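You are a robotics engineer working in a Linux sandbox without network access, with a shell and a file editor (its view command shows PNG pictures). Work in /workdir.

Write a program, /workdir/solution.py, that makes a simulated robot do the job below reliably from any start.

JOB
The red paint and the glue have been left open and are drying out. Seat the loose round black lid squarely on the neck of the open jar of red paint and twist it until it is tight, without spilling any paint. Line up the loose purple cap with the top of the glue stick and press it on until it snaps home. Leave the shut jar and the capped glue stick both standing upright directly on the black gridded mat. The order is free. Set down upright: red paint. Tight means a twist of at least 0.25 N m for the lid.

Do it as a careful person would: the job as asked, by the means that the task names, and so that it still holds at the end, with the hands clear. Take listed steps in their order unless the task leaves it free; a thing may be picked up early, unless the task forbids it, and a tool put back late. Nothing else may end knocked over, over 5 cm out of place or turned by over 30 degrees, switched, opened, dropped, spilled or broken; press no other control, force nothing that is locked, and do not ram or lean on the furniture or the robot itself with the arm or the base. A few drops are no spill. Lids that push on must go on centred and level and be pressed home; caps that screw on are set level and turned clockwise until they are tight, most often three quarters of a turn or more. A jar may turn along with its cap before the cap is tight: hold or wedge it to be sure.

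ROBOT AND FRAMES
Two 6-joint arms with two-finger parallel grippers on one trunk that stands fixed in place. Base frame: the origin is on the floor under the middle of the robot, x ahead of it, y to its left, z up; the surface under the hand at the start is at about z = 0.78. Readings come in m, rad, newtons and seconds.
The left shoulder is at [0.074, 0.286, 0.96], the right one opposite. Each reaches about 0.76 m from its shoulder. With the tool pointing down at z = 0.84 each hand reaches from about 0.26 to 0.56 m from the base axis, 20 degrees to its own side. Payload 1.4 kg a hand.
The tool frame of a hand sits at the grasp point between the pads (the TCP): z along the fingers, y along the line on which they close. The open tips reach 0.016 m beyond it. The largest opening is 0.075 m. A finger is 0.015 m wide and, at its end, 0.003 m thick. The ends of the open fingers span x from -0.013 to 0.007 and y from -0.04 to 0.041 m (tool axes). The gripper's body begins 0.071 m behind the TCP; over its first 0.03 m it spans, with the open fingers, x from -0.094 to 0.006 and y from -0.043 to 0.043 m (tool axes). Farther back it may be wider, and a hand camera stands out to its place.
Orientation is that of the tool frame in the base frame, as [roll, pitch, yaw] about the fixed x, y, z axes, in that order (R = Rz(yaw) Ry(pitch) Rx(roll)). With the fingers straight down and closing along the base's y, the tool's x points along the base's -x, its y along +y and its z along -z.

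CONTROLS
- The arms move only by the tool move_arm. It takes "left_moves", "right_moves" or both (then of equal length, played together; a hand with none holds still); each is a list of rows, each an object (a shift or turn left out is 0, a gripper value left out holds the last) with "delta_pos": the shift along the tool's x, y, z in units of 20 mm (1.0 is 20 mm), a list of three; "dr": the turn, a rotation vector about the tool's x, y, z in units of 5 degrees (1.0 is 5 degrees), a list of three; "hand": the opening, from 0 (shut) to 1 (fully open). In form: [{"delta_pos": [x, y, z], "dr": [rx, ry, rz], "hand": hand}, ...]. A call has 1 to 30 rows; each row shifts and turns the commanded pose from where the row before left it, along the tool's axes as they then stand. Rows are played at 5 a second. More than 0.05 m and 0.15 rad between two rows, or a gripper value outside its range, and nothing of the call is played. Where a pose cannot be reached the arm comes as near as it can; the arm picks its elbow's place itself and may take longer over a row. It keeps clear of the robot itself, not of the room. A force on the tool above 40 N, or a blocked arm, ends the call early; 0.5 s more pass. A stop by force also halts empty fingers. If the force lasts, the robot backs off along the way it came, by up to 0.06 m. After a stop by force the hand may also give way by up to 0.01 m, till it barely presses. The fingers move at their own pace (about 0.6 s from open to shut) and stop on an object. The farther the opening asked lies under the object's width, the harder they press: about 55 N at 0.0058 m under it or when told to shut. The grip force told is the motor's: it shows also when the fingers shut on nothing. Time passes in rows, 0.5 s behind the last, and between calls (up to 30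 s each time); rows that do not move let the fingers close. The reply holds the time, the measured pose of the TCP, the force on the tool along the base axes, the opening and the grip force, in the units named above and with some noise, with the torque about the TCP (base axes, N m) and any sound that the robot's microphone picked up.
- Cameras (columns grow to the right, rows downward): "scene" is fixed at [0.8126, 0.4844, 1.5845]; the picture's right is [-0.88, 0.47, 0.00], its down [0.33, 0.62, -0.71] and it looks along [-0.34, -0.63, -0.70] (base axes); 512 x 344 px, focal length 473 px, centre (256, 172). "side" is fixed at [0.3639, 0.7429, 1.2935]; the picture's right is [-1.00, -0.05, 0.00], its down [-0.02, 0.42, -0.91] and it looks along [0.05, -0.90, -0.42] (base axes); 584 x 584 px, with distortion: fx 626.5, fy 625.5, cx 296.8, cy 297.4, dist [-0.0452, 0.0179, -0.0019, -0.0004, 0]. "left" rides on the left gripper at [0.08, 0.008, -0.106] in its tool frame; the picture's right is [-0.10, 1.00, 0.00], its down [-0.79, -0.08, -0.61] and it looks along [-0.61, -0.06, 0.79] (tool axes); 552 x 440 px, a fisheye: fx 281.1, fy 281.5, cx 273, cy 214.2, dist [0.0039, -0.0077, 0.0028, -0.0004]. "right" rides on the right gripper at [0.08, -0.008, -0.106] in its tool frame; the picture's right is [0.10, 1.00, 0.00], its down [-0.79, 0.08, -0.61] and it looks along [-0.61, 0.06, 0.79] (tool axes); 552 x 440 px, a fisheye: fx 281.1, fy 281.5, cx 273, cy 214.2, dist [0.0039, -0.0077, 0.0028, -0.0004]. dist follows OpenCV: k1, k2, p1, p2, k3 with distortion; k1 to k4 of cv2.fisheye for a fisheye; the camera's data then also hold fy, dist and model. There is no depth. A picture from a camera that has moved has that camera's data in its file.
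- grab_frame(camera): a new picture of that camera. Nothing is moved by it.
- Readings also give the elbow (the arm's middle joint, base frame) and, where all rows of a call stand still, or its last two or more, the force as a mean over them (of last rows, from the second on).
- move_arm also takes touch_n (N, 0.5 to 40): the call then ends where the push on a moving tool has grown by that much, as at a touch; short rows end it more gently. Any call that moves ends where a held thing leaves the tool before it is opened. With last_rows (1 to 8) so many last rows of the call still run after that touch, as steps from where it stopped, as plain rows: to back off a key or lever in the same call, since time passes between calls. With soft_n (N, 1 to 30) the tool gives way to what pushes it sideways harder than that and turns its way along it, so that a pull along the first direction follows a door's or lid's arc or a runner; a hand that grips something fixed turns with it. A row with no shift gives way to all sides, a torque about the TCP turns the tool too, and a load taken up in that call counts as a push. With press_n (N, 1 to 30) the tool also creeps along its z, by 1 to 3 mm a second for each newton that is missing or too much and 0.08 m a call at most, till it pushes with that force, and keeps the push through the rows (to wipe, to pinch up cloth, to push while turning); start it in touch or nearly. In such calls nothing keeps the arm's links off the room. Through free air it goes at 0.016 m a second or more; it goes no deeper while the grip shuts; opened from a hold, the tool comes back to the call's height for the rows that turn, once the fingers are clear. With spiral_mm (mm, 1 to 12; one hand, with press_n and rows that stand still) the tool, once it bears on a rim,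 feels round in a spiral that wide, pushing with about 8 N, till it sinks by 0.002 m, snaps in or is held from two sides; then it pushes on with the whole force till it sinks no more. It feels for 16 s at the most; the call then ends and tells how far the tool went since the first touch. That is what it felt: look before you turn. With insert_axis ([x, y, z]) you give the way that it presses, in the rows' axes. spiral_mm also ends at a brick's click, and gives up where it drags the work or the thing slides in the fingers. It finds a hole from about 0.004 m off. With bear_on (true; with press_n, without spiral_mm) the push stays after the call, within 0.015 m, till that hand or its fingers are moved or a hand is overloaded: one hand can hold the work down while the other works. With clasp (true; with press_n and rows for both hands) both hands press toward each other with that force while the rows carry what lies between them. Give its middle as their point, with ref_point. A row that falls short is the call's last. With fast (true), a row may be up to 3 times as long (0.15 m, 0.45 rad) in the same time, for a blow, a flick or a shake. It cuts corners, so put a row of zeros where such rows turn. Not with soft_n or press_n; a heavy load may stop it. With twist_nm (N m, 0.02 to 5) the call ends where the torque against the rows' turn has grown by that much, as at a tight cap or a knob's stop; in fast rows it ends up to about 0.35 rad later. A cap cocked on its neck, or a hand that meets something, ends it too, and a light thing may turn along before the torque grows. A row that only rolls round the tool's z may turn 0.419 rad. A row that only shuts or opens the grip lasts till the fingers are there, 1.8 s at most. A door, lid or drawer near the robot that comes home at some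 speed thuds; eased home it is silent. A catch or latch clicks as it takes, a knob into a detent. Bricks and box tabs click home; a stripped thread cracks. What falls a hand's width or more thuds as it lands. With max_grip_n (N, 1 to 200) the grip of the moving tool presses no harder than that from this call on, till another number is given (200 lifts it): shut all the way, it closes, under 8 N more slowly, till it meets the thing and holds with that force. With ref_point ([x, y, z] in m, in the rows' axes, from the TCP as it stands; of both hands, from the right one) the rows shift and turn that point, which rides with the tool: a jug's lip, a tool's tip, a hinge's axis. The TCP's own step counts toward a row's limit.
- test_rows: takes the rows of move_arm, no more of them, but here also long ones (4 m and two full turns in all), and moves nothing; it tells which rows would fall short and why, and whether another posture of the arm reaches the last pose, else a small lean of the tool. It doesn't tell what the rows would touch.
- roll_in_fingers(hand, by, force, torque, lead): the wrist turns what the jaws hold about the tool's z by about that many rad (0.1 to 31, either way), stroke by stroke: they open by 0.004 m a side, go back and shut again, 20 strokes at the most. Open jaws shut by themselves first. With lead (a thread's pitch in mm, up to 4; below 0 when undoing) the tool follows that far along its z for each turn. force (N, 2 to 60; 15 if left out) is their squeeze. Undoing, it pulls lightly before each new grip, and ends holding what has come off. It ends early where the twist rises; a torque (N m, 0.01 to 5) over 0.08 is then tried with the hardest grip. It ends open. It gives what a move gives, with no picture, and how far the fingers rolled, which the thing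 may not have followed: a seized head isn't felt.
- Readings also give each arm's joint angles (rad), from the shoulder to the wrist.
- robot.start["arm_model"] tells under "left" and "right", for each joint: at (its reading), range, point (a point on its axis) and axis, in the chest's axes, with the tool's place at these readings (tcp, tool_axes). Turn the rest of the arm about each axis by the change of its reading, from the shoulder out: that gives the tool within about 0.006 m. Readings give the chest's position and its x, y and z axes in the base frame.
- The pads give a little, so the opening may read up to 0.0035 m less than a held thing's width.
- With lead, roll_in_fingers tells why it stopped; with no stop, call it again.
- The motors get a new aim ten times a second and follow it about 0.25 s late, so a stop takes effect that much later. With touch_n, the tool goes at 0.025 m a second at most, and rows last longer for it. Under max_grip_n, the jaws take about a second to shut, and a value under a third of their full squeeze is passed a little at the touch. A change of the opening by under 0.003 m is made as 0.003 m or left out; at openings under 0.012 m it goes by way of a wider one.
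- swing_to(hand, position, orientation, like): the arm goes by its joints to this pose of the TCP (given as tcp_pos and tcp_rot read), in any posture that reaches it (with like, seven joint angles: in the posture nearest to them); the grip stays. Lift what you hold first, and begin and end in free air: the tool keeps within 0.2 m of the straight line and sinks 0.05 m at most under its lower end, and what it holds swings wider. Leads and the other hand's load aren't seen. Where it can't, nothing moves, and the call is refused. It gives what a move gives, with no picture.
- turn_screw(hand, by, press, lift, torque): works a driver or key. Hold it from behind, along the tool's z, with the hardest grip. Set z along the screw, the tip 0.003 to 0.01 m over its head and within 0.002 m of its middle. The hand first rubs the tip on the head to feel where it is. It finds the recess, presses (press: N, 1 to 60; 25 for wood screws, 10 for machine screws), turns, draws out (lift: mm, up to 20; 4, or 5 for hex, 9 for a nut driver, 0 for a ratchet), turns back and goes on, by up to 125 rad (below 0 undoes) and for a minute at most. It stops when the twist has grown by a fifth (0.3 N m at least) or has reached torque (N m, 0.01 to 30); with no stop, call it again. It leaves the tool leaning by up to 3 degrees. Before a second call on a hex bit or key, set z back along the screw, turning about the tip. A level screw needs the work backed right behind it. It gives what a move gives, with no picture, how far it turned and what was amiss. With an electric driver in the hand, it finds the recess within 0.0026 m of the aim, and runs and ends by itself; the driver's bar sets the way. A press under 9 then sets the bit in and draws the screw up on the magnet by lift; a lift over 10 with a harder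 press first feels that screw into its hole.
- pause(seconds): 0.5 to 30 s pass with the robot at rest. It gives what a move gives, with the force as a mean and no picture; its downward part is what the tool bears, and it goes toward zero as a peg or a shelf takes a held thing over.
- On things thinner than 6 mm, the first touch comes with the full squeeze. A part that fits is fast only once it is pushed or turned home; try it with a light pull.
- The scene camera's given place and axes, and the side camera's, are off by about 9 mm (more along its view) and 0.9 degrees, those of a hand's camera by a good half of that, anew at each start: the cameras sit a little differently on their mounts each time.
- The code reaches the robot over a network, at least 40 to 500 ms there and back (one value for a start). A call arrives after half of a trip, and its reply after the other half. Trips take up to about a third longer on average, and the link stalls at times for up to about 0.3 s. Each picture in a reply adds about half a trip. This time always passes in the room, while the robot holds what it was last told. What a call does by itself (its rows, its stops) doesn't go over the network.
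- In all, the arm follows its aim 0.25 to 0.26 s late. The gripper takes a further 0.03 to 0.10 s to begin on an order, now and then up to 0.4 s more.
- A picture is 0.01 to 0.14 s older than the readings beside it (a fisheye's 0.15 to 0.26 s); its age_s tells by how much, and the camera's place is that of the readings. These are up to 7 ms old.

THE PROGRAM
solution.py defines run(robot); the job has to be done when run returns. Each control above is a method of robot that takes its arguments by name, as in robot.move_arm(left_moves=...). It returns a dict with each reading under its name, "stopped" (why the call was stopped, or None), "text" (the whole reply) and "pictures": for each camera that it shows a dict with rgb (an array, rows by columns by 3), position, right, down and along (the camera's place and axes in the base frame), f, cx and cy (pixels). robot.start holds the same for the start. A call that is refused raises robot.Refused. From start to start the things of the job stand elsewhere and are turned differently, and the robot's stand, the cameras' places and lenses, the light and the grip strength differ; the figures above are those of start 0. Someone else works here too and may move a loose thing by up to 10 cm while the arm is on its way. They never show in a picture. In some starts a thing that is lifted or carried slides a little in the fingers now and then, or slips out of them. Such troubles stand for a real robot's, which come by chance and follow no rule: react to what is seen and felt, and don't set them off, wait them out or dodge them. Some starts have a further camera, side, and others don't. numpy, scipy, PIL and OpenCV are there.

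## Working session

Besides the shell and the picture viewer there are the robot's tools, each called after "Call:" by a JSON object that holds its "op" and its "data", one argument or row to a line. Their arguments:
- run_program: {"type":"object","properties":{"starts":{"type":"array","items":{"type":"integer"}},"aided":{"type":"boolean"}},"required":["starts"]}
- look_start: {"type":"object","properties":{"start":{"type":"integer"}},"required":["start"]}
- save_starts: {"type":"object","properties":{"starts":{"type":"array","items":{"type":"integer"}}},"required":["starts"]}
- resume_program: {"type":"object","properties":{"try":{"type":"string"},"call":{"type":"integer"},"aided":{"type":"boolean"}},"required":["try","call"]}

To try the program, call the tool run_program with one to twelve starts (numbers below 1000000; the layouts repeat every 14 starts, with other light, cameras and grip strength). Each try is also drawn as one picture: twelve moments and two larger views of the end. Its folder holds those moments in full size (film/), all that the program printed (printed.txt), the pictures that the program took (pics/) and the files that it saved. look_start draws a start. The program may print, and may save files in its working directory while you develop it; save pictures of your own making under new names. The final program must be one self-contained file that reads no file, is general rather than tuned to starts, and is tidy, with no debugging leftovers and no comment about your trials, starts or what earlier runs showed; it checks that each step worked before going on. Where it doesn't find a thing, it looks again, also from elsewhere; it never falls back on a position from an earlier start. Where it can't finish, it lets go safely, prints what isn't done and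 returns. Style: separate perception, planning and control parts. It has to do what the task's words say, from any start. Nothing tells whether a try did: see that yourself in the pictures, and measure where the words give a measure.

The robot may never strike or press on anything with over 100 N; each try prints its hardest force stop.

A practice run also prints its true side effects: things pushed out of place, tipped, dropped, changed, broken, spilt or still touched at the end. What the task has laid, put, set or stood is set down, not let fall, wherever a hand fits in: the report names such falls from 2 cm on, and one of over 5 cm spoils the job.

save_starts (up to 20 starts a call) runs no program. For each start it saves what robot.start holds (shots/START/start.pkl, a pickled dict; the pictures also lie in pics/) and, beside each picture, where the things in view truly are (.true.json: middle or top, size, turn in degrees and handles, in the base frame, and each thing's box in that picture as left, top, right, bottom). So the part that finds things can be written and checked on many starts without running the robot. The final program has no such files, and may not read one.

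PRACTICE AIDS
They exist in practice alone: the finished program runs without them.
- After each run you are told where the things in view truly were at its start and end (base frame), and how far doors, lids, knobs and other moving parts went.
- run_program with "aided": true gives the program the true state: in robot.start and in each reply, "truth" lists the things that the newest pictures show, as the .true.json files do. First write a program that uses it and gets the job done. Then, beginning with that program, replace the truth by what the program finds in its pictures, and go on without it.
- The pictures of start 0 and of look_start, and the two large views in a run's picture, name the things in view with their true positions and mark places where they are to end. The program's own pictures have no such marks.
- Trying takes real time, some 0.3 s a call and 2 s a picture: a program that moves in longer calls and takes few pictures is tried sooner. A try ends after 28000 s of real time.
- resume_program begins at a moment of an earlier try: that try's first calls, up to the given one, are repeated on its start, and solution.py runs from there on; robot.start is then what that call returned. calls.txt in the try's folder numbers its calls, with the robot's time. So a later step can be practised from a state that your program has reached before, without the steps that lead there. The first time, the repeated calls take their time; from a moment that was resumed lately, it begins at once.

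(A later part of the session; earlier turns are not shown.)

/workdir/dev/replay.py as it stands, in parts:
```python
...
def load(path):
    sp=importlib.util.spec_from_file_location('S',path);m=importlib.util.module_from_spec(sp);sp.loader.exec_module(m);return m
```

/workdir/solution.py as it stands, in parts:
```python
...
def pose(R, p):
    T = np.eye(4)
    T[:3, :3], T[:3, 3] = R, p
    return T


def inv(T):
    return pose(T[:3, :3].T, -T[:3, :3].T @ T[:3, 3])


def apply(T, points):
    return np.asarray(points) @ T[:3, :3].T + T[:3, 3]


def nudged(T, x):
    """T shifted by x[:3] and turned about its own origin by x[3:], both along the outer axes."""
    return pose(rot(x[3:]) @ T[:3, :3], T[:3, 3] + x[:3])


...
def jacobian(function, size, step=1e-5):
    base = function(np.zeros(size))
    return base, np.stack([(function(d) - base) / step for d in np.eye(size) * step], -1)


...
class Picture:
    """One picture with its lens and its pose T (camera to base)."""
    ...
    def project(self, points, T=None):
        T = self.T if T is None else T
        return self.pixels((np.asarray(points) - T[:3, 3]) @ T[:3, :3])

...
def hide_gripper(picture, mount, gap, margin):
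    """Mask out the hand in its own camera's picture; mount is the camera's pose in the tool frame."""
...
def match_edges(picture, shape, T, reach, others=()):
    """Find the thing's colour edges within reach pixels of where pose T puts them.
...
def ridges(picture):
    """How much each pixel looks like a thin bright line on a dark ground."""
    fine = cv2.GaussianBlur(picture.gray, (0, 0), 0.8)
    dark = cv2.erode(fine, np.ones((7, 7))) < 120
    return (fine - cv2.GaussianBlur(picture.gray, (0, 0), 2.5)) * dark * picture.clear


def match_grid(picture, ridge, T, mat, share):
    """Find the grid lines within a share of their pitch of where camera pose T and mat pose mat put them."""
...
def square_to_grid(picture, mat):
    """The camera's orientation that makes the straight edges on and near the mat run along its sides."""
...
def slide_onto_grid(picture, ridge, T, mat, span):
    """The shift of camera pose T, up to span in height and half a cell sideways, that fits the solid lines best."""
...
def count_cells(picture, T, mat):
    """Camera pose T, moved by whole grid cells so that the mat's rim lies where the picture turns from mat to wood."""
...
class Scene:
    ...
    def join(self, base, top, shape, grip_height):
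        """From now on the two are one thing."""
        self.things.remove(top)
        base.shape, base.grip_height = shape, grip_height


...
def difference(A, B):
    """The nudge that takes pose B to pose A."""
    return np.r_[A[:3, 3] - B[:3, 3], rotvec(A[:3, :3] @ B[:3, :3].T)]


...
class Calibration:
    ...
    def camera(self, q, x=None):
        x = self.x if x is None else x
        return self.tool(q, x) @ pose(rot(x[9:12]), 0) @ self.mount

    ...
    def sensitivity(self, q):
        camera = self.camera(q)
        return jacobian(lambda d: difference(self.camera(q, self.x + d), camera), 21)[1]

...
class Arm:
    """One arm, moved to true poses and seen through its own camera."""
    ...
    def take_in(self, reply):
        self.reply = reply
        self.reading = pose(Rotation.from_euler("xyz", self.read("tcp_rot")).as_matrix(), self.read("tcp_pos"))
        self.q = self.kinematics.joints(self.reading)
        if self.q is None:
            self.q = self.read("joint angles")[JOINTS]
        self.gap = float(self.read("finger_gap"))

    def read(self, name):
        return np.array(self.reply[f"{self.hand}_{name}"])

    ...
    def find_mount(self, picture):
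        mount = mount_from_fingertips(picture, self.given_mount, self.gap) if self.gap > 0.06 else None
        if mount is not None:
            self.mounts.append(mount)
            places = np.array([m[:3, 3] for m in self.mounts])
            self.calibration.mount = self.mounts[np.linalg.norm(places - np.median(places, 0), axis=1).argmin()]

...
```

Call:
{"op": "run_program", "data": {
  "starts": [4,7,10,11,12,13],
  "aided": true
}}

```text
start 4: the program ran to its end; ended at 338 s after 179 calls; force stops 0; side effects: none; picture: runs/019_start4/film.png
truly, at the start (base frame, m): brick red paint jar middle [0.471, -0.02, 0.809], turned -17.0 degrees; glass craft mat top [0.695, -0.05, 0.786], turned -90.0 degrees; glue stick middle [0.382, 0.002, 0.82], turned 47.0 degrees; glue stick cap middle [0.43, -0.2, 0.793], turned -90.0 degrees; lid middle [0.43, 0.15, 0.786], turned -90.0 degrees; brown crayon twist knob middle [0.547, -0.194, 0.794], turned to 1260.0 degrees (shut 0.0, open 1260.0); brown crayon middle [0.579, -0.154, 0.794], turned -129.0 degrees; brown crayon stick middle [0.613, -0.112, 0.794], slid to 0.028 (shut 0.0, open 0.028); wet paste panel middle [0.57, -0.375, 0.782], turned -96.0 degrees; glazed brick panel middle [0.575, 0.28, 0.782], turned -85.0 degrees
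truly, at the end (base frame, m): brick red paint jar middle [0.578, 0.027, 0.815], turned -62.0 degrees; glass craft mat top [0.695, -0.05, 0.786], turned -90.0 degrees; glue stick middle [0.571, 0.137, 0.826], turned 73.0 degrees; wet paste panel middle [0.57, -0.375, 0.782], turned -96.0 degrees; glazed brick panel middle [0.575, 0.28, 0.782], turned -85.0 degrees; heat tool switch middle [0.645, -0.591, 0.84], slid to -0.0 (shut 0.0, open 0.014); brown crayon twist knob middle [0.547, -0.194, 0.794], turned to 1260.0 degrees (shut 0.0, open 1260.0); glue stick cap middle [0.571, 0.137, 0.862], turned -37.0 degrees; heat tool middle [0.649, -0.574, 0.807], turned -102.0 degrees; backing board middle [0.67, 0.295, 0.781], turned -94.0 degrees; brown crayon middle [0.579, -0.154, 0.794], turned -129.0 degrees; brown crayon cap middle [0.68, -0.24, 0.806], turned -90.0 degrees
truly, parts that move: brown crayon twist knob turns from 0 (shut) to 1260 (open) degrees: 1260 at the start, 1260 to 1260 on the way, 1260 at the end; brown crayon stick slides from 0 (shut) to 28 (open) mm: 28 at the start, 28 to 28 on the way, 28 at the end; heat tool switch slides from 0 (shut) to 14 (open) mm: -0 at the start, -0 to -0 on the way, -0 at the end; white crayon twist knob turns from 0 (shut) to 1260 (open) degrees: 630 at the start, 630 to 630 on the way, 630 at the end; black crayon twist knob turns from 0 (shut) to 1260 (open) degrees: 630 at the start, 630 to 630 on the way, 630 at the end
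END 179

start 7: the program ran to its end; ended at 71 s after 30 calls; force stops 0; side effects: none; picture: runs/019_start7/film.png
truly, at the start (base frame, m): brick red paint jar middle [0.329, -0.081, 0.809], turned 20.0 degrees; glass craft mat top [0.645, -0.1, 0.786], turned -90.0 degrees; glue stick middle [0.406, -0.114, 0.82], turned 60.0 degrees; glue stick cap middle [0.38, -0.25, 0.793], turned -90.0 degrees; lid middle [0.38, 0.1, 0.786], turned -90.0 degrees; brown crayon twist knob middle [0.497, -0.244, 0.794], turned to 1260.0 degrees (shut 0.0, open 1260.0); brown crayon middle [0.529, -0.204, 0.794], turned -129.0 degrees; brown crayon stick middle [0.563, -0.162, 0.794], slid to 0.028 (shut 0.0, open 0.028); glazed brick panel middle [0.525, 0.23, 0.782], turned -85.0 degrees; wet paste panel middle [0.52, -0.425, 0.782], turned -96.0 degrees; brown crayon cap middle [0.63, -0.29, 0.806], turned -90.0 degrees; glass craft mat middle [0.645, -0.1, 0.783], turned -90.0 degrees; ruined brick wall panel middle [0.663, -0.145, 0.79], turned -104.0 degrees
truly, at the end (base frame, m): brick red paint jar middle [0.329, -0.081, 0.809], turned 20.0 degrees; glass craft mat top [0.645, -0.1, 0.786], turned -90.0 degrees; glue stick middle [0.406, -0.114, 0.82], turned 60.0 degrees; glue stick cap middle [0.375, -0.25, 0.793], turned -102.0 degrees; brown crayon twist knob middle [0.497, -0.244, 0.794], turned to 1260.0 degrees (shut 0.0, open 1260.0); brown crayon middle [0.529, -0.204, 0.794], turned -129.0 degrees; brown crayon stick middle [0.563, -0.162, 0.794], slid to 0.028 (shut 0.0, open 0.028); wet paste panel middle [0.52, -0.425, 0.782], turned -96.0 degrees; brown crayon cap middle [0.63, -0.29, 0.806], turned -90.0 degrees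; ruined brick wall panel middle [0.663, -0.145, 0.79], turned -104.0 degrees; glass craft mat middle [0.645, -0.1, 0.783], turned -90.0 degrees; blank grey board middle [0.515, 0.38, 0.781], turned -93.0 degrees; paste spreader middle [0.525, 0.5, 0.784], turned -12.0 degrees; lid middle [0.38, 0.1, 0.786], turned -90.0 degrees; powdered panel middle [0.7, -0.43, 0.782], turned -82.0 degrees; blank grey board middle [0.605, 0.385, 0.781], turned -86.0 degrees
truly, parts that move: brown crayon twist knob turns from 0 (shut) to 1260 (open) degrees: 1260 at the start, 1260 to 1260 on the way, 1260 at the end; brown crayon stick slides from 0 (shut) to 28 (open) mm: 28 at the start, 28 to 28 on the way, 28 at the end; heat tool switch slides from 0 (shut) to 14 (open) mm: -0 at the start, -0 to -0 on the way, -0 at the end; white crayon twist knob turns from 0 (shut) to 1260 (open) degrees: 630 at the start, 630 to 630 on the way, 630 at the end; press crank turns from -10 (shut) to 739 (open) degrees: 0 at the start, 0 to 0 on the way, 0 at the end
CRASH on.py", line 1278, in take
    self.close_on(arm, thing, thing.width)
    ~~~~~~~~~~~~~^^^^^^^^^^^^^^^^^^^^^^^^^
  File "solution.py", line 1274, in close_on
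    raise Setback(f"the {arm.hand} fingers did not close on the {thing.name}")
<run_path>.Setback: the right fingers did not close on the cap

END 30

start 10: the program ran to its end; ended at 343 s after 189 calls; force stops 0; side effects: paint red is still touched; picture: runs/019_start10/film.png
truly, at the start (base frame, m): brick red paint jar middle [0.439, -0.016, 0.809], turned -107.0 degrees; glass craft mat top [0.695, 0.0, 0.786], turned -90.0 degrees; glue stick middle [0.479, -0.13, 0.82], turned -132.0 degrees; glue stick cap middle [0.43, -0.15, 0.793], turned -90.0 degrees; lid middle [0.43, 0.2, 0.786], turned -90.0 degrees; brown crayon twist knob middle [0.547, -0.144, 0.794], turned to 1260.0 degrees (shut 0.0, open 1260.0); brown crayon middle [0.579, -0.104, 0.794], turned -129.0 degrees; wet paste panel middle [0.57, -0.325, 0.782], turned -96.0 degrees; brown crayon stick middle [0.613, -0.062, 0.794], slid to 0.028 (shut 0.0, open 0.028); brown crayon cap middle [0.68, -0.19, 0.806], turned -90.0 degrees
truly, at the end (base frame, m): brick red paint jar middle [0.452, -0.036, 0.809], turned -159.0 degrees; glass craft mat top [0.695, 0.0, 0.786], turned -90.0 degrees; glue stick middle [0.569, -0.193, 0.826], turned -142.0 degrees; lid middle [0.453, -0.036, 0.835], turned -17.0 degrees; brown crayon middle [0.579, -0.104, 0.794], turned -129.0 degrees; brown crayon twist knob middle [0.547, -0.144, 0.794], turned to 1260.0 degrees (shut 0.0, open 1260.0); brown crayon stick middle [0.613, -0.062, 0.794], slid to 0.028 (shut 0.0, open 0.028); glue stick cap middle [0.569, -0.193, 0.862], turned -101.0 degrees; glass craft mat middle [0.695, 0.0, 0.783], turned -90.0 degrees; ruined brick wall panel middle [0.714, -0.045, 0.79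], turned -104.0 degrees; brown crayon cap middle [0.68, -0.19, 0.806], turned -90.0 degrees; wet paste panel middle [0.57, -0.325, 0.782], turned -96.0 degrees; practice brick panel middle [0.828, 0.02, 0.788], turned -93.0 degrees; glazed brick panel middle [0.575, 0.33, 0.782], turned -85.0 degrees; weathered brick panel middle [0.815, 0.16, 0.788], turned -86.0 degrees; powdered panel middle [0.75, -0.33, 0.782], turned -82.0 degrees
truly, parts that move: brown crayon twist knob turns from 0 (shut) to 1260 (open) degrees: 1260 at the start, 1260 to 1260 on the way, 1260 at the end; brown crayon stick slides from 0 (shut) to 28 (open) mm: 28 at the start, 28 to 28 on the way, 28 at the end; heat tool switch slides from 0 (shut) to 14 (open) mm: -0 at the start, -0 to -0 on the way, -0 at the end
CRASH  "solution.py", line 1508, in g
    t=time.process_time();r=f(s,*a,**k)
                            ~^^^^^^^^^^
  File "solution.py", line 1269, in reach
    raise Setback(f"the {arm.hand} hand does not get round the {thing.name}")
<run_path>.Setback: the right hand does not get round the paint jar

END 189

start 11: the program ran to its end; ended at 288 s after 153 calls; force stops 0; side effects: paint red is still touched; picture: runs/019_start11/film.png
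truly, at the start (base frame, m): brick red paint jar middle [0.41, -0.037, 0.809], turned 153.0 degrees; glass craft mat top [0.695, -0.05, 0.786], turned -90.0 degrees; glue stick middle [0.43, -0.14, 0.82], turned -38.0 degrees; glue stick cap middle [0.43, -0.2, 0.793], turned -90.0 degrees; lid middle [0.43, 0.15, 0.786], turned -90.0 degrees; brown crayon twist knob middle [0.547, -0.194, 0.794], turned to 1260.0 degrees (shut 0.0, open 1260.0); brown crayon middle [0.579, -0.154, 0.794], turned -129.0 degrees; brown crayon stick middle [0.613, -0.112, 0.794], slid to 0.028 (shut 0.0, open 0.028); wet paste panel middle [0.57, -0.375, 0.782], turned -96.0 degrees; brown crayon cap middle [0.68, -0.24, 0.806], turned -90.0 degrees
truly, at the end (base frame, m): brick red paint jar middle [0.418, -0.066, 0.809], turned 95.0 degrees; glass craft mat top [0.695, -0.05, 0.786], turned -90.0 degrees; glue stick middle [0.568, -0.242, 0.826], turned -56.0 degrees; lid middle [0.418, -0.067, 0.836], turned -20.0 degrees; brown crayon twist knob middle [0.547, -0.194, 0.794], turned to 1260.0 degrees (shut 0.0, open 1260.0); brown crayon middle [0.579, -0.154, 0.794], turned -129.0 degrees; brown crayon stick middle [0.613, -0.112, 0.794], slid to 0.028 (shut 0.0, open 0.028); glue stick cap middle [0.568, -0.242, 0.862], turned -24.0 degrees; glass craft mat middle [0.695, -0.05, 0.783], turned -90.0 degrees; ruined brick wall panel middle [0.713, -0.095, 0.79], turned -104.0 degrees; brown crayon cap middle [0.68, -0.24, 0.806], turned -90.0 degrees; wet paste panel middle [0.57, -0.375, 0.782], turned -96.0 degrees; glazed brick panel middle [0.575, 0.28, 0.782], turned -85.0 degrees; practice brick panel middle [0.828, -0.03, 0.788], turned -93.0 degrees; weathered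 brick panel middle [0.815, 0.11, 0.788], turned -86.0 degrees; backing board middle [0.67, 0.295, 0.781], turned -94.0 degrees
truly, parts that move: brown crayon twist knob turns from 0 (shut) to 1260 (open) degrees: 1260 at the start, 1260 to 1260 on the way, 1260 at the end; brown crayon stick slides from 0 (shut) to 28 (open) mm: 28 at the start, 28 to 28 on the way, 28 at the end; heat tool switch slides from 0 (shut) to 14 (open) mm: -0 at the start, -0 to -0 on the way, -0 at the end; white crayon twist knob turns from 0 (shut) to 1260 (open) degrees: 630 at the start, 630 to 630 on the way, 630 at the end
CRASH e "solution.py", line 1508, in g
    t=time.process_time();r=f(s,*a,**k)
                            ~^^^^^^^^^^
  File "solution.py", line 1269, in reach
    raise Setback(f"the {arm.hand} hand does not get round the {thing.name}")
<run_path>.Setback: the left hand does not get round the paint jar

END 153

start 12: the program ran to its end; ended at 363 s after 213 calls; force stops 0; side effects: none; picture: runs/019_start12/film.png
truly, at the start (base frame, m): brick red paint jar middle [0.326, 0.137, 0.809], turned 9.0 degrees; glass craft mat top [0.695, 0.0, 0.786], turned -90.0 degrees; glue stick middle [0.415, 0.014, 0.82], turned 38.0 degrees; lid middle [0.43, 0.2, 0.786], turned -90.0 degrees; glue stick cap middle [0.43, -0.15, 0.793], turned -90.0 degrees; brown crayon twist knob middle [0.547, -0.144, 0.794], turned to 1260.0 degrees (shut 0.0, open 1260.0); brown crayon middle [0.579, -0.104, 0.794], turned -129.0 degrees; glazed brick panel middle [0.575, 0.33, 0.782], turned -85.0 degrees; brown crayon stick middle [0.613, -0.062, 0.794], slid to 0.028 (shut 0.0, open 0.028)
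truly, at the end (base frame, m): brick red paint jar middle [0.583, 0.067, 0.815], turned -38.0 degrees; glass craft mat top [0.695, 0.0, 0.786], turned -90.0 degrees; glue stick middle [0.57, 0.177, 0.826], turned 64.0 degrees; blank grey board middle [0.565, 0.48, 0.781], turned -93.0 degrees; glazed brick panel middle [0.575, 0.33, 0.782], turned -85.0 degrees; wet paste panel middle [0.57, -0.325, 0.782], turned -96.0 degrees; glue stick cap middle [0.57, 0.177, 0.862], turned -45.0 degrees; heat tool switch middle [0.645, -0.541, 0.84], slid to -0.0 (shut 0.0, open 0.014); paste spreader middle [0.575, 0.6, 0.784], turned -12.0 degrees; heat tool middle [0.649, -0.524, 0.807], turned -102.0 degrees; blank grey board middle [0.655, 0.485, 0.781], turned -86.0 degrees; backing board middle [0.67, 0.345, 0.781], turned -94.0 degrees; brown crayon twist knob middle [0.547, -0.144, 0.794], turned to 1260.0 degrees (shut 0.0, open 1260.0)
truly, parts that move: brown crayon twist knob turns from 0 (shut) to 1260 (open) degrees: 1260 at the start, 1260 to 1260 on the way, 1260 at the end; brown crayon stick slides from 0 (shut) to 28 (open) mm: 28 at the start, 28 to 28 on the way, 28 at the end; heat tool switch slides from 0 (shut) to 14 (open) mm: -0 at the start, -0 to -0 on the way, -0 at the end; white crayon twist knob turns from 0 (shut) to 1260 (open) degrees: 630 at the start, 630 to 630 on the way, 630 at the end; black crayon twist knob turns from 0 (shut) to 1260 (open) degrees: 630 at the start, 630 to 630 on the way, 630 at the end
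END 213

start 13: the program ran to its end; ended at 433 s after 202 calls; force stops 0; side effects: none; picture: runs/019_start13/film.png
truly, at the start (base frame, m): brick red paint jar middle [0.413, -0.018, 0.809], turned 45.0 degrees; glass craft mat top [0.695, -0.05, 0.786], turned -90.0 degrees; glue stick middle [0.421, -0.136, 0.82], turned 106.0 degrees; glue stick cap middle [0.43, -0.2, 0.793], turned -90.0 degrees; lid middle [0.43, 0.15, 0.786], turned -90.0 degrees; brown crayon twist knob middle [0.547, -0.194, 0.794], turned to 1260.0 degrees (shut 0.0, open 1260.0); brown crayon middle [0.579, -0.154, 0.794], turned -129.0 degrees; brown crayon stick middle [0.613, -0.112, 0.794], slid to 0.028 (shut 0.0, open 0.028); wet paste panel middle [0.57, -0.375, 0.782], turned -96.0 degrees; glazed brick panel middle [0.575, 0.28, 0.782], turned -85.0 degrees
truly, at the end (base frame, m): brick red paint jar middle [0.584, 0.129, 0.815], turned 17.0 degrees; glass craft mat top [0.695, -0.05, 0.786], turned -90.0 degrees; glue stick middle [0.565, -0.214, 0.826], turned 92.0 degrees; blank grey board middle [0.565, 0.43, 0.781], turned -93.0 degrees; wet paste panel middle [0.57, -0.375, 0.782], turned -96.0 degrees; glue stick cap middle [0.565, -0.214, 0.862], turned -36.0 degrees; paste spreader middle [0.575, 0.55, 0.784], turned -12.0 degrees; glazed brick panel middle [0.575, 0.28, 0.782], turned -85.0 degrees; brown crayon twist knob middle [0.547, -0.194, 0.794], turned to 1260.0 degrees (shut 0.0, open 1260.0); heat tool switch middle [0.645, -0.591, 0.84], slid to -0.0 (shut 0.0, open 0.014); blank grey board middle [0.655, 0.435, 0.781], turned -86.0 degrees; heat tool middle [0.649, -0.574, 0.807], turned -102.0 degrees; lid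 middle [0.584, 0.129, 0.842], turned -23.0 degrees; backing board middle [0.67, 0.295, 0.781], turned -94.0 degrees; brown crayon middle [0.579, -0.154, 0.794], turned -129.0 degrees; brown crayon cap middle [0.68, -0.24, 0.806], turned -90.0 degrees
truly, parts that move: brown crayon twist knob turns from 0 (shut) to 1260 (open) degrees: 1260 at the start, 1260 to 1260 on the way, 1260 at the end; brown crayon stick slides from 0 (shut) to 28 (open) mm: 28 at the start, 28 to 28 on the way, 28 at the end; heat tool switch slides from 0 (shut) to 14 (open) mm: -0 at the start, -0 to -0 on the way, -0 at the end; white crayon twist knob turns from 0 (shut) to 1260 (open) degrees: 630 at the start, 630 to 630 on the way, 630 at the end; black crayon twist knob turns from 0 (shut) to 1260 (open) degrees: 630 at the start, 630 to 630 on the way, 630 at the end
END 202
```

```bash
cd /workdir && cut -c1-260 runs/019_start7/dev.txt | head -18; grep -n "lock" runs/019_start10/dev.txt | awk '{print $3,$4,$6}' | tr '\n' ';'; echo;  tail -22 runs/019_start10/dev.txt | head -8| cut -c1-250;  grep -A12 "tighten" runs/019_start11/dev.txt | head -12 | cut -c1-250
```

```text
> 0 calibrate
  look 3 l lock 47.0/749/0.73/1 0.7s | jar? | stick? -13/14/61/100 -12/14/65/100 | lid? -16/35/68/100 -17/20/87/100 | cap? -9/24/61/100 -24/69/58/100
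  look 5 l lock 4.1/707/0.54/1 0.5s | jar? | stick +88/73/63/83 e[-12.8   0.2  -0.7] t0/0 | lid? -14/31/49/100 -25/35/79/100 | cap?
  look 7 l lock 2.9/508/0.48/1 0.6s | jar +116/79/81/100 e[-12.4   1.2  -0.5] t0/0 | stick? -30/48/50/74 -6/7/65/100 | lid +43/73/97/91 e[-12.4   0.3   0.8] t0/0 | cap? -21/70/57/100 -11/34/48/100
  look 9 l lock 3.0/476/0.49/1 0.3s | jar +96/76/85/99 e[-13.    1.3  -0.2] t0/0 | stick +67/85/70/100 e[-13.    0.3  -0.1] t0/0 | lid +69/100/97/100 e[-12.9   0.3   1.2] t0/0 | cap?
  look 12 r lock 45.2/698/0.75/1 0.4s | jar | stick -0/0/30/100 +98/88/91/100 e[-0.   0.5 -0.3] t0/0 | lid | cap?
  look 14 r lock 3.6/639/0.73/1 0.2s | jar | stick +40/89/93/74 e[ 0.1  0.5 -0.2] t0/0 | lid | cap?
  look 16 r lock 3.3/204/0.67/1 0.3s | jar +88/58/74/100 e[-0.1  0.9 -1.6] t0/0 | stick +90/91/92/100 e[-0.2  0.6 -0.2] t0/0 | lid +49/100/94/100 e[ 0.3  1.  -1.2] t0/0 | cap +55/93/91/100 e[-0.4  0.5  0.2] t0/0
  look 18 r lock 3.8/238/0.82/1 0.2s | jar +42/45/77/82 e[-0.8  0.4 -0.2] t0/0 | stick +86/92/90/100 e[-0.3  0.2  0.6] t0/0 | lid +35/100/96/92 e[ 0.5  1.2 -0.3] t0/0 | cap +41/87/88/100 e[ 0.1  0.2 -1. ] t0/0
> 18 cap_glue
> 18 mate cap glue stick 0.062
> 18 find glue stick cap
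  = 18 transfer (right 0.140 0.191 [ 0.4  -0.1   0.84] 0.530) 0.0s
> 18 reach right cap 0.017 0.191 0.140 0.045
  look 20 r lock 3.0/67/0.28/0 0.2s | jar +120/67/78/100 e[ 8.8 -0.6 -1.4] t0/0 | stick +115/87/87/100 e[ 8.4 -1.9  0.5] t0/0 | lid +50/100/95/100 e[10.5  1.5 -1.1] t0/0 | cap +58/83/92/100 e[ 8.9 -1.5 -1.6] t0/0
  look 22 r lock 3.4/38/0.34/0 0.2s | jar +79/65/75/66 e[ 9.4 -1.3 -1.3] t1/0 | stick +108/72/85/100 e[ 9.5 -0.8 -1.3] t0/0 | lid | cap +82/89/95/100 e[ 9.3 -0.9 -2. ] t0/0
  settle 7 [ 2.5  0.3 -2.8] -> [ 1.5 -0.2 -1.  -0.  -0.4 -0.2]
> 29 take right cap
3 l 47.9/808/0.75/1;5 l 3.9/773/0.69/1;7 l 3.0/379/0.73/1;9 l 3.2/296/0.79/1;12 r 47.7/871/0.78/1;14 r 3.8/844/0.77/1;16 r 2.9/311/0.73/1;18 r 3.3/326/0.88/1;20 r 4.9/64/0.18/0;22 r 5.3/51/0.22/0;30 r 5.0/89/0.26/0;32 r 3.4/635/0.73/1;40 r 2.3/569/0.71/1;47 r 2.1/507/0.69/1;55 r 2.1/530/0.67/1;57 r 2.0/364/0.57/1;59 r 2.0/236/0.48/1;66 r 2.0/373/0.69/1;68 r 2.0/548/0.61/1;73 r 2.0/628/0.65/1;76 l 4.0/228/0.55/1;78 l 2.8/95/0.56/1;89 l 2.5/120/0.47/1;92 l 2.3/344/0.56/1;101 l 2.2/337/0.58/1;111 l 2.1/326/0.56/1;113 l 2.0/348/0.58/1;123 l 2.0/324/0.56/1;125 l 2.0/348/0.60/1;134 l 2.0/326/0.58/1;140 l 1.9/321/0.58/1;144 l 2.1/237/0.37/0;152 l 2.1/249/0.38/0;160 l 2.1/249/0.38/0;169 l 2.1/233/0.37/0;172 l 2.1/449/0.63/1;175 l 2.3/345/0.60/1;177 l 2.2/216/0.64/1;183 r 2.6/166/0.44/1;185 r 2.2/124/0.51/1;
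    try: _f(R)
         ~~^^^
  File "solution.py", line 1470, in run
    Job(robot, mat).run()
    ~~~~~~~~~~~~~~~~~~~^^
  File "solution.py", line 1462, in run
    self.tighten()
    ~~~~~~~~~~~~^^
> 137 tighten
> 137 find paint jar
> 139 reach right paint jar 0.024 -1.047 -0.646 0.075
  look 141 r lock 2.1/398/0.79/1 0.1s | jar +119/90/95/100 e[ 0.3 -0.6  1.2] t0/0 | stick
  look 143 r lock 2.1/248/0.91/1 0.1s | jar +81/94/96/100 e[ 0.5 -0.3  0.8] t0/0 | stick
  settle 1 [ 0.3  1.5 -4.5] -> [ 0.8  0.3 -1.2  0.4 -0.2 -0.2]
> 145 reach left paint jar 0.058 -0.733 1.065 0.067
  look 148 l lock 2.7/96/0.19/0 0.3s | jar -49/18/86/100 +93/33/89/100 e[ 8.3 -9.5  2.5] t1/0 | stick -0/0/1/50
  look 150 l lock 2.6/58/0.15/0 0.3s | jar -38/11/87/100 +84/22/89/100 e[ 8.6 -9.4  2.2] t2/0 | stick
  settle 3 [ 8.4 -6.7 -8.2] -> [ 1.4  2.4 -6.9  0.9  0.3  0.7]
Traceback (most recent call last):
  File "solution.py", line 1558, in run
```

```bash
cd /workdir && cat > dev/m2.py <<'E'
import sys,pickle,glob,cv2,numpy as np
ims=[]
for a in sys.argv[1:]:
    run,ns=a.split(':');st,log=pickle.load(open(f'/workdir/runs/{run}/log.pkl','rb'))
    for n in ns.split(','):
        e=log[int(n)-1];p=list(e[2]['pictures'].values())[0];im=cv2.resize(p['rgb'][...,::-1],(480,383));cv2.putText(im,run+' '+n,(5,15),0,.5,(0,255,0),1);ims.append(im)
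n=3;ims+=[ims[0]*0]*(-len(ims)%n)
cv2.imwrite('/workdir/pics/z.png',np.vstack([np.hstack(ims[i:i+n]) for i in range(0,len(ims),n)]))
E
python3 dev/m2.py 019_start7:5,20 019_start11:148 019_start10:20,144,183; grep -A16 "tighten" runs/019_start10/dev.txt | head -16 | cut -c1-250; grep -n "lock" runs/019_start11/dev.txt | awk '{print $3,$4,$6}' | tr '\n' ';'
```

```text
> 172 tighten
> 172 find paint jar
> 172 reach left paint jar 0.024 1.222 -0.646 0.075
  look 175 l lock 2.3/345/0.60/1 0.2s | jar +95/90/92/100 e[ 0.1  1.2 -0.2] t0/0 | stick +65/71/80/90 e[-0.  -0.5  0.3] t0/0
  look 177 l lock 2.2/216/0.64/1 0.2s | jar +70/89/95/98 e[0.  1.3 0. ] t0/0 | stick +46/72/76/46 e[-0.1 -0.7  0.2] t0/0
  settle 2 [-2.5 -0.3 -3.6] -> [-0.2  0.3 -0.4 -0.   0.   0.1]
> 180 reach right paint jar 0.058 1.536 1.065 0.067
  look 183 r lock 2.6/166/0.44/1 0.1s | jar +115/40/92/100 e[ 3.1 10.  -3.4] t0/0 | stick
  look 185 r lock 2.2/124/0.51/1 0.1s | jar +138/38/94/100 e[ 4.   8.4 -3.4] t0/0 | stick
  settle 4 [ 1.8  3.3 -7.3] -> [-2.6 -1.2 -5.3 -0.9  0.8 -0.3]
Traceback (most recent call last):
  File "solution.py", line 1558, in run
    try: _f(R)
         ~~^^^
  File "solution.py", line 1470, in run
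    Job(robot, mat).run()
3 l 48.5/801/0.71/1;5 l 3.8/848/0.69/1;7 l 3.0/481/0.62/1;9 l 2.9/442/0.73/1;12 r 47.0/790/0.79/1;14 r 3.9/783/0.77/1;16 r 2.9/227/0.70/1;18 r 4.0/217/0.83/1;20 r 3.9/386/0.65/1;22 r 2.6/233/0.58/1;27 r 2.1/334/0.66/1;30 r 2.2/410/0.88/1;39 r 2.1/383/0.87/1;47 r 2.0/349/0.86/1;55 r 2.0/381/0.86/1;57 r 2.1/400/0.71/1;59 r 2.0/249/0.58/1;67 r 2.0/305/0.70/1;69 r 2.0/535/0.60/1;74 r 2.0/685/0.68/1;77 l 4.3/206/0.54/1;79 l 2.9/99/0.55/1;84 l 2.6/85/0.47/1;87 l 2.3/312/0.58/1;94 l 2.2/262/0.54/1;101 l 2.1/259/0.53/1;105 l 2.2/185/0.31/0;114 l 2.2/136/0.22/0;123 l 2.2/171/0.28/0;134 l 2.1/178/0.32/0;137 l 2.1/239/0.36/0;141 r 2.1/398/0.79/1;143 r 2.1/248/0.91/1;148 l 2.7/96/0.19/0;150 l 2.6/58/0.15/0;
```

View /workdir/pics/z.png

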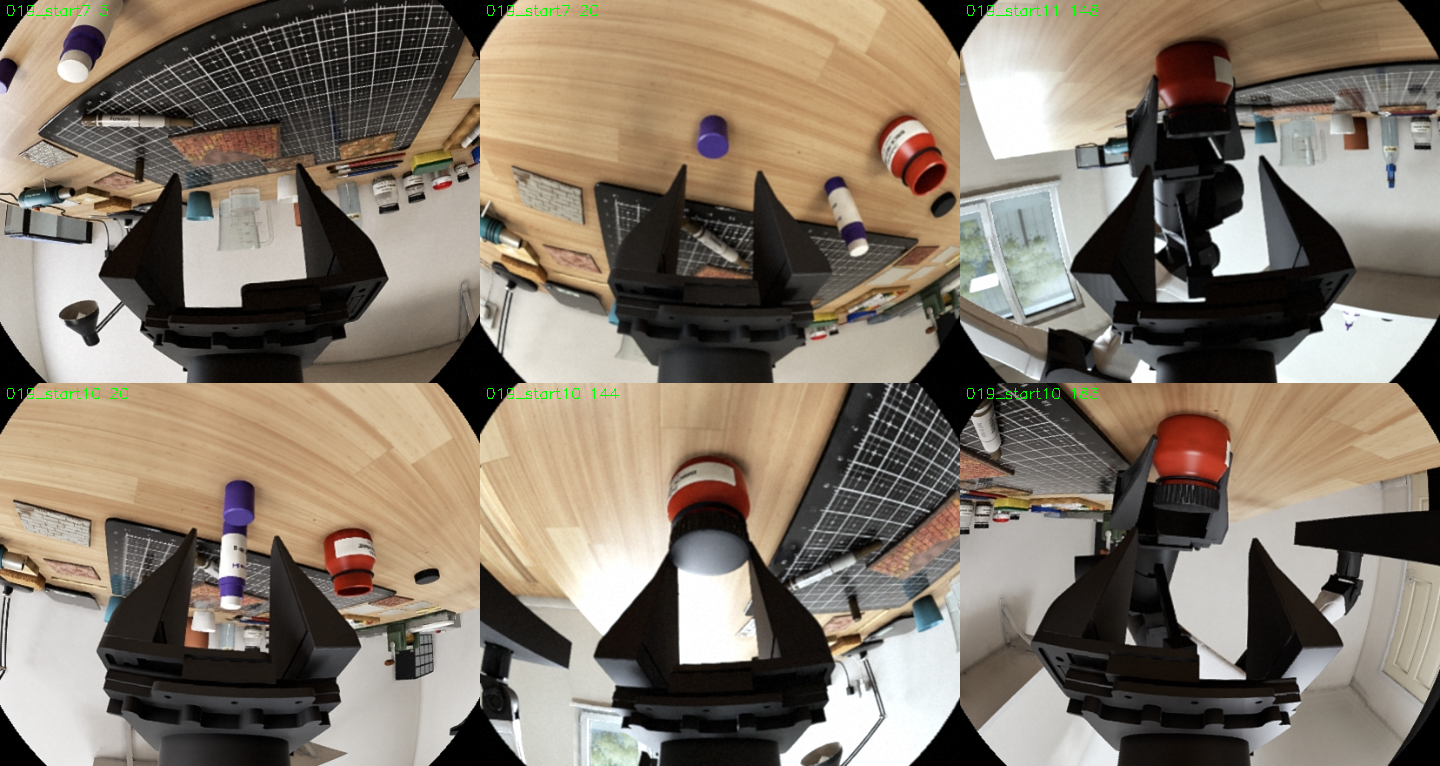

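```bash
cd /workdir && python3 - <<'E'
import pickle,numpy as np
st,log=pickle.load(open('runs/019_start7/log.pkl','rb'))
print([t for t in log[19][2]['truth'] if t['name'] in('lid','glue stick cap','glass craft mat')])
print([t for t in st['truth'] if t['name']=='glass craft mat'])
for i in (18,20,22,27,28,29): 
    r=log[i][2];print(i+1,log[i][0],r.get('right_finger_gap'),r.get('right_ft_force'),r.get('right_joint angles'))
print(log[19][2].keys(), {k:v for k,v in log[19][2]['pictures']['right'].items() if k!='rgb'})
E
```

```text
[{'name': 'glass craft mat', 'top': [0.645, -0.1, 0.786], 'size': [0.46, 0.31], 'yaw': -90.0}, {'name': 'glue stick cap', 'centre': [0.38, -0.25, 0.793], 'size': [0.023, 0.023, 0.026], 'yaw': -90.0, 'tilt': 0, 'foot_top_z': [0.78, 0.806]}, {'name': 'glass craft mat', 'centre': [0.645, -0.1, 0.783], 'size': [0.508, 0.356, 0.006], 'yaw': -90.0, 'tilt': 0, 'foot_top_z': [0.78, 0.786]}, {'name': 'lid', 'centre': [0.38, 0.1, 0.786], 'size': [0.046, 0.046, 0.013], 'yaw': -90.0, 'tilt': 0, 'foot_top_z': [0.78, 0.793]}]
[{'name': 'glass craft mat', 'top': [0.645, -0.1, 0.786], 'size': [0.46, 0.31], 'yaw': -90.0}, {'name': 'glass craft mat', 'centre': [0.645, -0.1, 0.783], 'size': [0.508, 0.356, 0.006], 'yaw': -90.0, 'tilt': 0, 'foot_top_z': [0.78, 0.786]}]
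19 move_arm 0.0451 [0.1, 0.6, 1.1] [0.175, 0.384, 0.0, 1.909, 0.738, 1.571, -0.045]
21 move_arm 0.0451 [-2.1, -0.4, 1.7] [0.168, 0.517, 0.0, 1.927, 0.593, 1.571, -0.051]
23 move_arm 0.0451 [-4.0, 0.4, 1.0] [0.168, 0.522, 0.0, 1.923, 0.592, 1.571, -0.052]
28 move_arm 0.0451 [-3.3, 0.2, 4.0] [0.166, 0.525, 0.0, 1.92, 0.593, 1.567, -0.054]
29 move_arm 0.0451 [-1.9, -0.6, 4.9] [0.168, 0.525, 0.0, 1.92, 0.593, 1.567, -0.054]
30 move_arm 0.0 [-1.6, 0.3, 4.0] [0.166, 0.525, 0.0, 1.92, 0.576, 1.566, -0.056]
dict_keys(['stopped', 'text', 'taken', 'truth', 'pictures']) {'position': array([ 0.2947, -0.2716,  0.9394]), 'right': array([-0.3119,  0.9499, -0.0163]), 'down': array([0.68  , 0.2352, 0.6944]), 'along': array([ 0.6635,  0.2055, -0.7193]), 'f': 281.1, 'cx': 273.0, 'cy': 214.2, 'fy': 281.5, 'dist': array([ 0.0039, -0.0077,  0.0028, -0.0004]), 'model': 'fisheye', 'age_s': 0.173}
```

```bash
cd /workdir && cat > dev/truecam.py <<'E'
"""true camera poses for logged pictures -> runs/X/truecam.pkl"""
import sys,pickle,numpy as np
sys.path.insert(0,'/workdir/dev');from replay import *
S=load('/workdir/solution.py')
np.set_printoptions(precision=1,suppress=True,linewidth=200)
SH={'brick red paint jar':(S.JAR,.029),'glue stick':(S.STICK,.0398),'lid':(S.LID,.0062),'glue stick cap':(S.CAP,.0128)}
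def things_of(truth):
    th={t['name']:t for t in truth if t['name'] in SH};o=[]
    for n,t in th.items():
        sh,h=SH[n];z=t['centre'][2]-h
        if t.get('tilt',0)>0 or min(abs(z-.78),abs(z-.786))>.0011: continue
        top={'brick red paint jar':'lid','glue stick':'glue stick cap'}.get(n)
        if top in th and np.hypot(*(np.array(th[top]['centre'])-t['centre'])[:2])<.003: sh={'lid':S.SHUT_JAR,'glue stick cap':S.CAPPED_STICK}[top] if th[top]['centre'][2]-z<.0775 else sh
        o.append((sh,S.pose(np.eye(3),t['centre'][:2]+[.78 if z<.783 else .786])))
    return o
def joint_fit(p,ridge,T,mat,things,first=14):
    x=np.zeros(6);prior=np.diag([1/.02**2]*3+[1/.05**2]*3)
    for reach,share in ((first,0),(9,0),(5,.2),(3,.15),(2,.1),(1.5,.1)):
        p.T=S.nudged(T,x);P=[];F=[];N=[];W=[];Sg=[]
        for i,(sh,Tt) in enumerate(things):
            a,b,c,_=S.match_edges(p,sh,Tt,reach,things[:i]+things[i+1:]);P+=[S.apply(Tt,a)];F+=[b];N+=[c];W+=[np.full(len(a),.15)];Sg+=[np.full(len(a),.5*reach+.3)]
        nt=sum(map(len,P))
        a,b,c,tried=S.match_grid(p,ridge,p.T,mat,share or .25);P+=[a];F+=[b];N+=[c];W+=[np.full(len(a),1 if share else .03)];Sg+=[np.full(len(a),5*(share or .5))]
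        P,F,N,W,Sg=map(np.concatenate,(P,F,N,W,Sg))
        if len(P)<20: return T,None,0,0,0
        for _ in range(3):
            e,J=S.jacobian(lambda d:((p.project(P,S.nudged(T,x+d))-F)*N).sum(1),6);w=W/(1+(e/Sg)**2)**2;H=(J.T*w)@J
            x-=np.linalg.solve(H+prior,(J.T*w)@e+prior@x)
    return S.nudged(T,x),H,int((abs(e[:nt])<1.2).sum()),int((abs(e[nt:])<.5).sum()),tried
class R: pass
for run in sys.argv[1:]:
    st,log=pickle.load(open(f'/workdir/runs/{run}/log.pkl','rb'));r=R();r.start=st
    m=[t for t in st['truth'] if t['name']=='glass craft mat'][0];mat=S.pose(np.eye(3),m.get('top',m.get('centre'))[:2]+[S.MAT_Z])
    arms={h:S.Arm(r,h,mat) for h in('left','right')};out=[];hist={h:[a.q] for h,a in arms.items()};last={h:np.zeros(6) for h in arms}
    for i,(n,k,rep) in enumerate(log):
        if n!='grab_frame':
            for h,a in arms.items():
                if h+'_moves' in k: a.take_in(rep);hist[h].append(a.q)
            continue
        h=k['camera'];a=arms[h];p=S.Picture(rep['pictures'][h]);a.find_mount(p);S.hide_gripper(p,a.calibration.mount,a.gap,3)
        ridge=S.ridges(p);th=things_of(rep['truth']);c=a.calibration;T0=c.camera(a.q);p.T=T0;cands=[T0]
        Tq=S.pose(S.square_to_grid(p,mat),T0[:3,3]);Tq=S.count_cells(p,S.slide_onto_grid(p,ridge,Tq,mat,.03),mat);cands.append(Tq)
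        cands+=[S.nudged(T0,np.r_[d,0,0,0,0]) for d in((.01,0),(-.01,0),(0,.01),(0,-.01))]
        res=[joint_fit(p,ridge,T,mat,th) for T in cands];T,H,ht,hg,tr=max(res,key=lambda v:2*v[2]+v[3])
        ok=H is not None and hg>.45*tr and ht>20
        if ok:
            c.x[15:]=0;c.P[15:]=0;c.P[:,15:]=0;c.P[15:,15:]=np.diag(c.LOCAL**2)*4
            before,prior=c.x.copy(),np.linalg.inv(c.P)
            for _ in range(3):
                Sn=c.sensitivity(a.q);c.P=np.linalg.inv(prior+Sn.T@H@Sn);c.x=c.x+c.P@(Sn.T@H@S.difference(T,c.camera(a.q))+prior@(before-c.x))
            c.x[15:]=0
        out.append(dict(i=i+1,hand=h,q=a.q,hist=list(hist[h]),T=T,H=H,ht=ht,hg=hg,tried=tr,ok=ok,gap=a.gap,force=a.read('ft_force')))
    pickle.dump((out,{h:a.calibration.mount for h,a in arms.items()},st['arm_model'],mat),open(f'/workdir/runs/{run}/truecam.pkl','wb'))
    print(run,' '.join('%d%s:%d/%d/%d%s'%(o['i'],o['hand'][0],o['ht'],o['hg'],o['tried'],'' if o['ok'] else '!') for o in out if not o['ok']),len(out))
E
(python3 dev/truecam.py 019_start4 019_start7 019_start10 &  python3 dev/truecam.py 019_start11 019_start12 019_start13; wait)
```

```text
019_start4 22r:309/86/215! 60l:233/293/668! 71l:249/172/430! 73l:217/86/265! 78l:165/63/167! 80l:88/114/271! 95l:0/395/774! 103l:0/410/763! 111l:0/405/771! 119l:0/359/720! 133l:131/236/536! 135l:152/119/323! 170l:14/436/867! 48
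019_start7 20r:369/163/366! 22r:308/65/179! 10
019_start10 20r:372/168/501! 22r:323/62/264! 28r:226/96/265! 30r:254/125/378! 59r:378/279/655! 68r:0/570/1029! 78l:226/127/293! 87l:141/94/304! 89l:141/107/391! 144l:0/326/674! 152l:0/355/699! 160l:0/360/700! 169l:0/319/655! 46
019_start11 5l:3/884/1315! 12r:0/872/1138! 14r:0/878/1160! 69r:0/563/1017! 79l:260/126/315! 82l:243/67/223! 84l:173/93/337! 105l:6/243/638! 114l:1/229/635! 123l:6/269/624! 130l:204/246/583! 134l:12/260/600! 148l:107/128/484! 150l:84/55/372! 41
019_start12 3l:0/847/1126! 5l:0/844/1167! 12r:0/807/1165! 14r:0/876/1227! 67l:0/455/777! 69l:0/570/1033! 81l:256/53/129! 83l:181/79/179! 85l:167/179/403! 97l:18/162/333! 99l:139/160/356! 109l:128/121/305! 124l:139/117/301! 136l:138/128/295! 146l:159/117/298! 166r:262/23/205! 168r:235/18/78! 195l:212/197/513! 197l:234/117/328! 201l:216/102/326! 203l:61/156/392! 50
019_start13 3l:0/882/1268! 5l:0/900/1328! 12r:0/873/1213! 14r:0/804/1190! 22r:297/188/432! 25r:225/199/466! 65r:218/212/548! 67r:215/287/650! 69r:0/589/1087! 153l:152/177/440! 155l:137/52/277! 48
```

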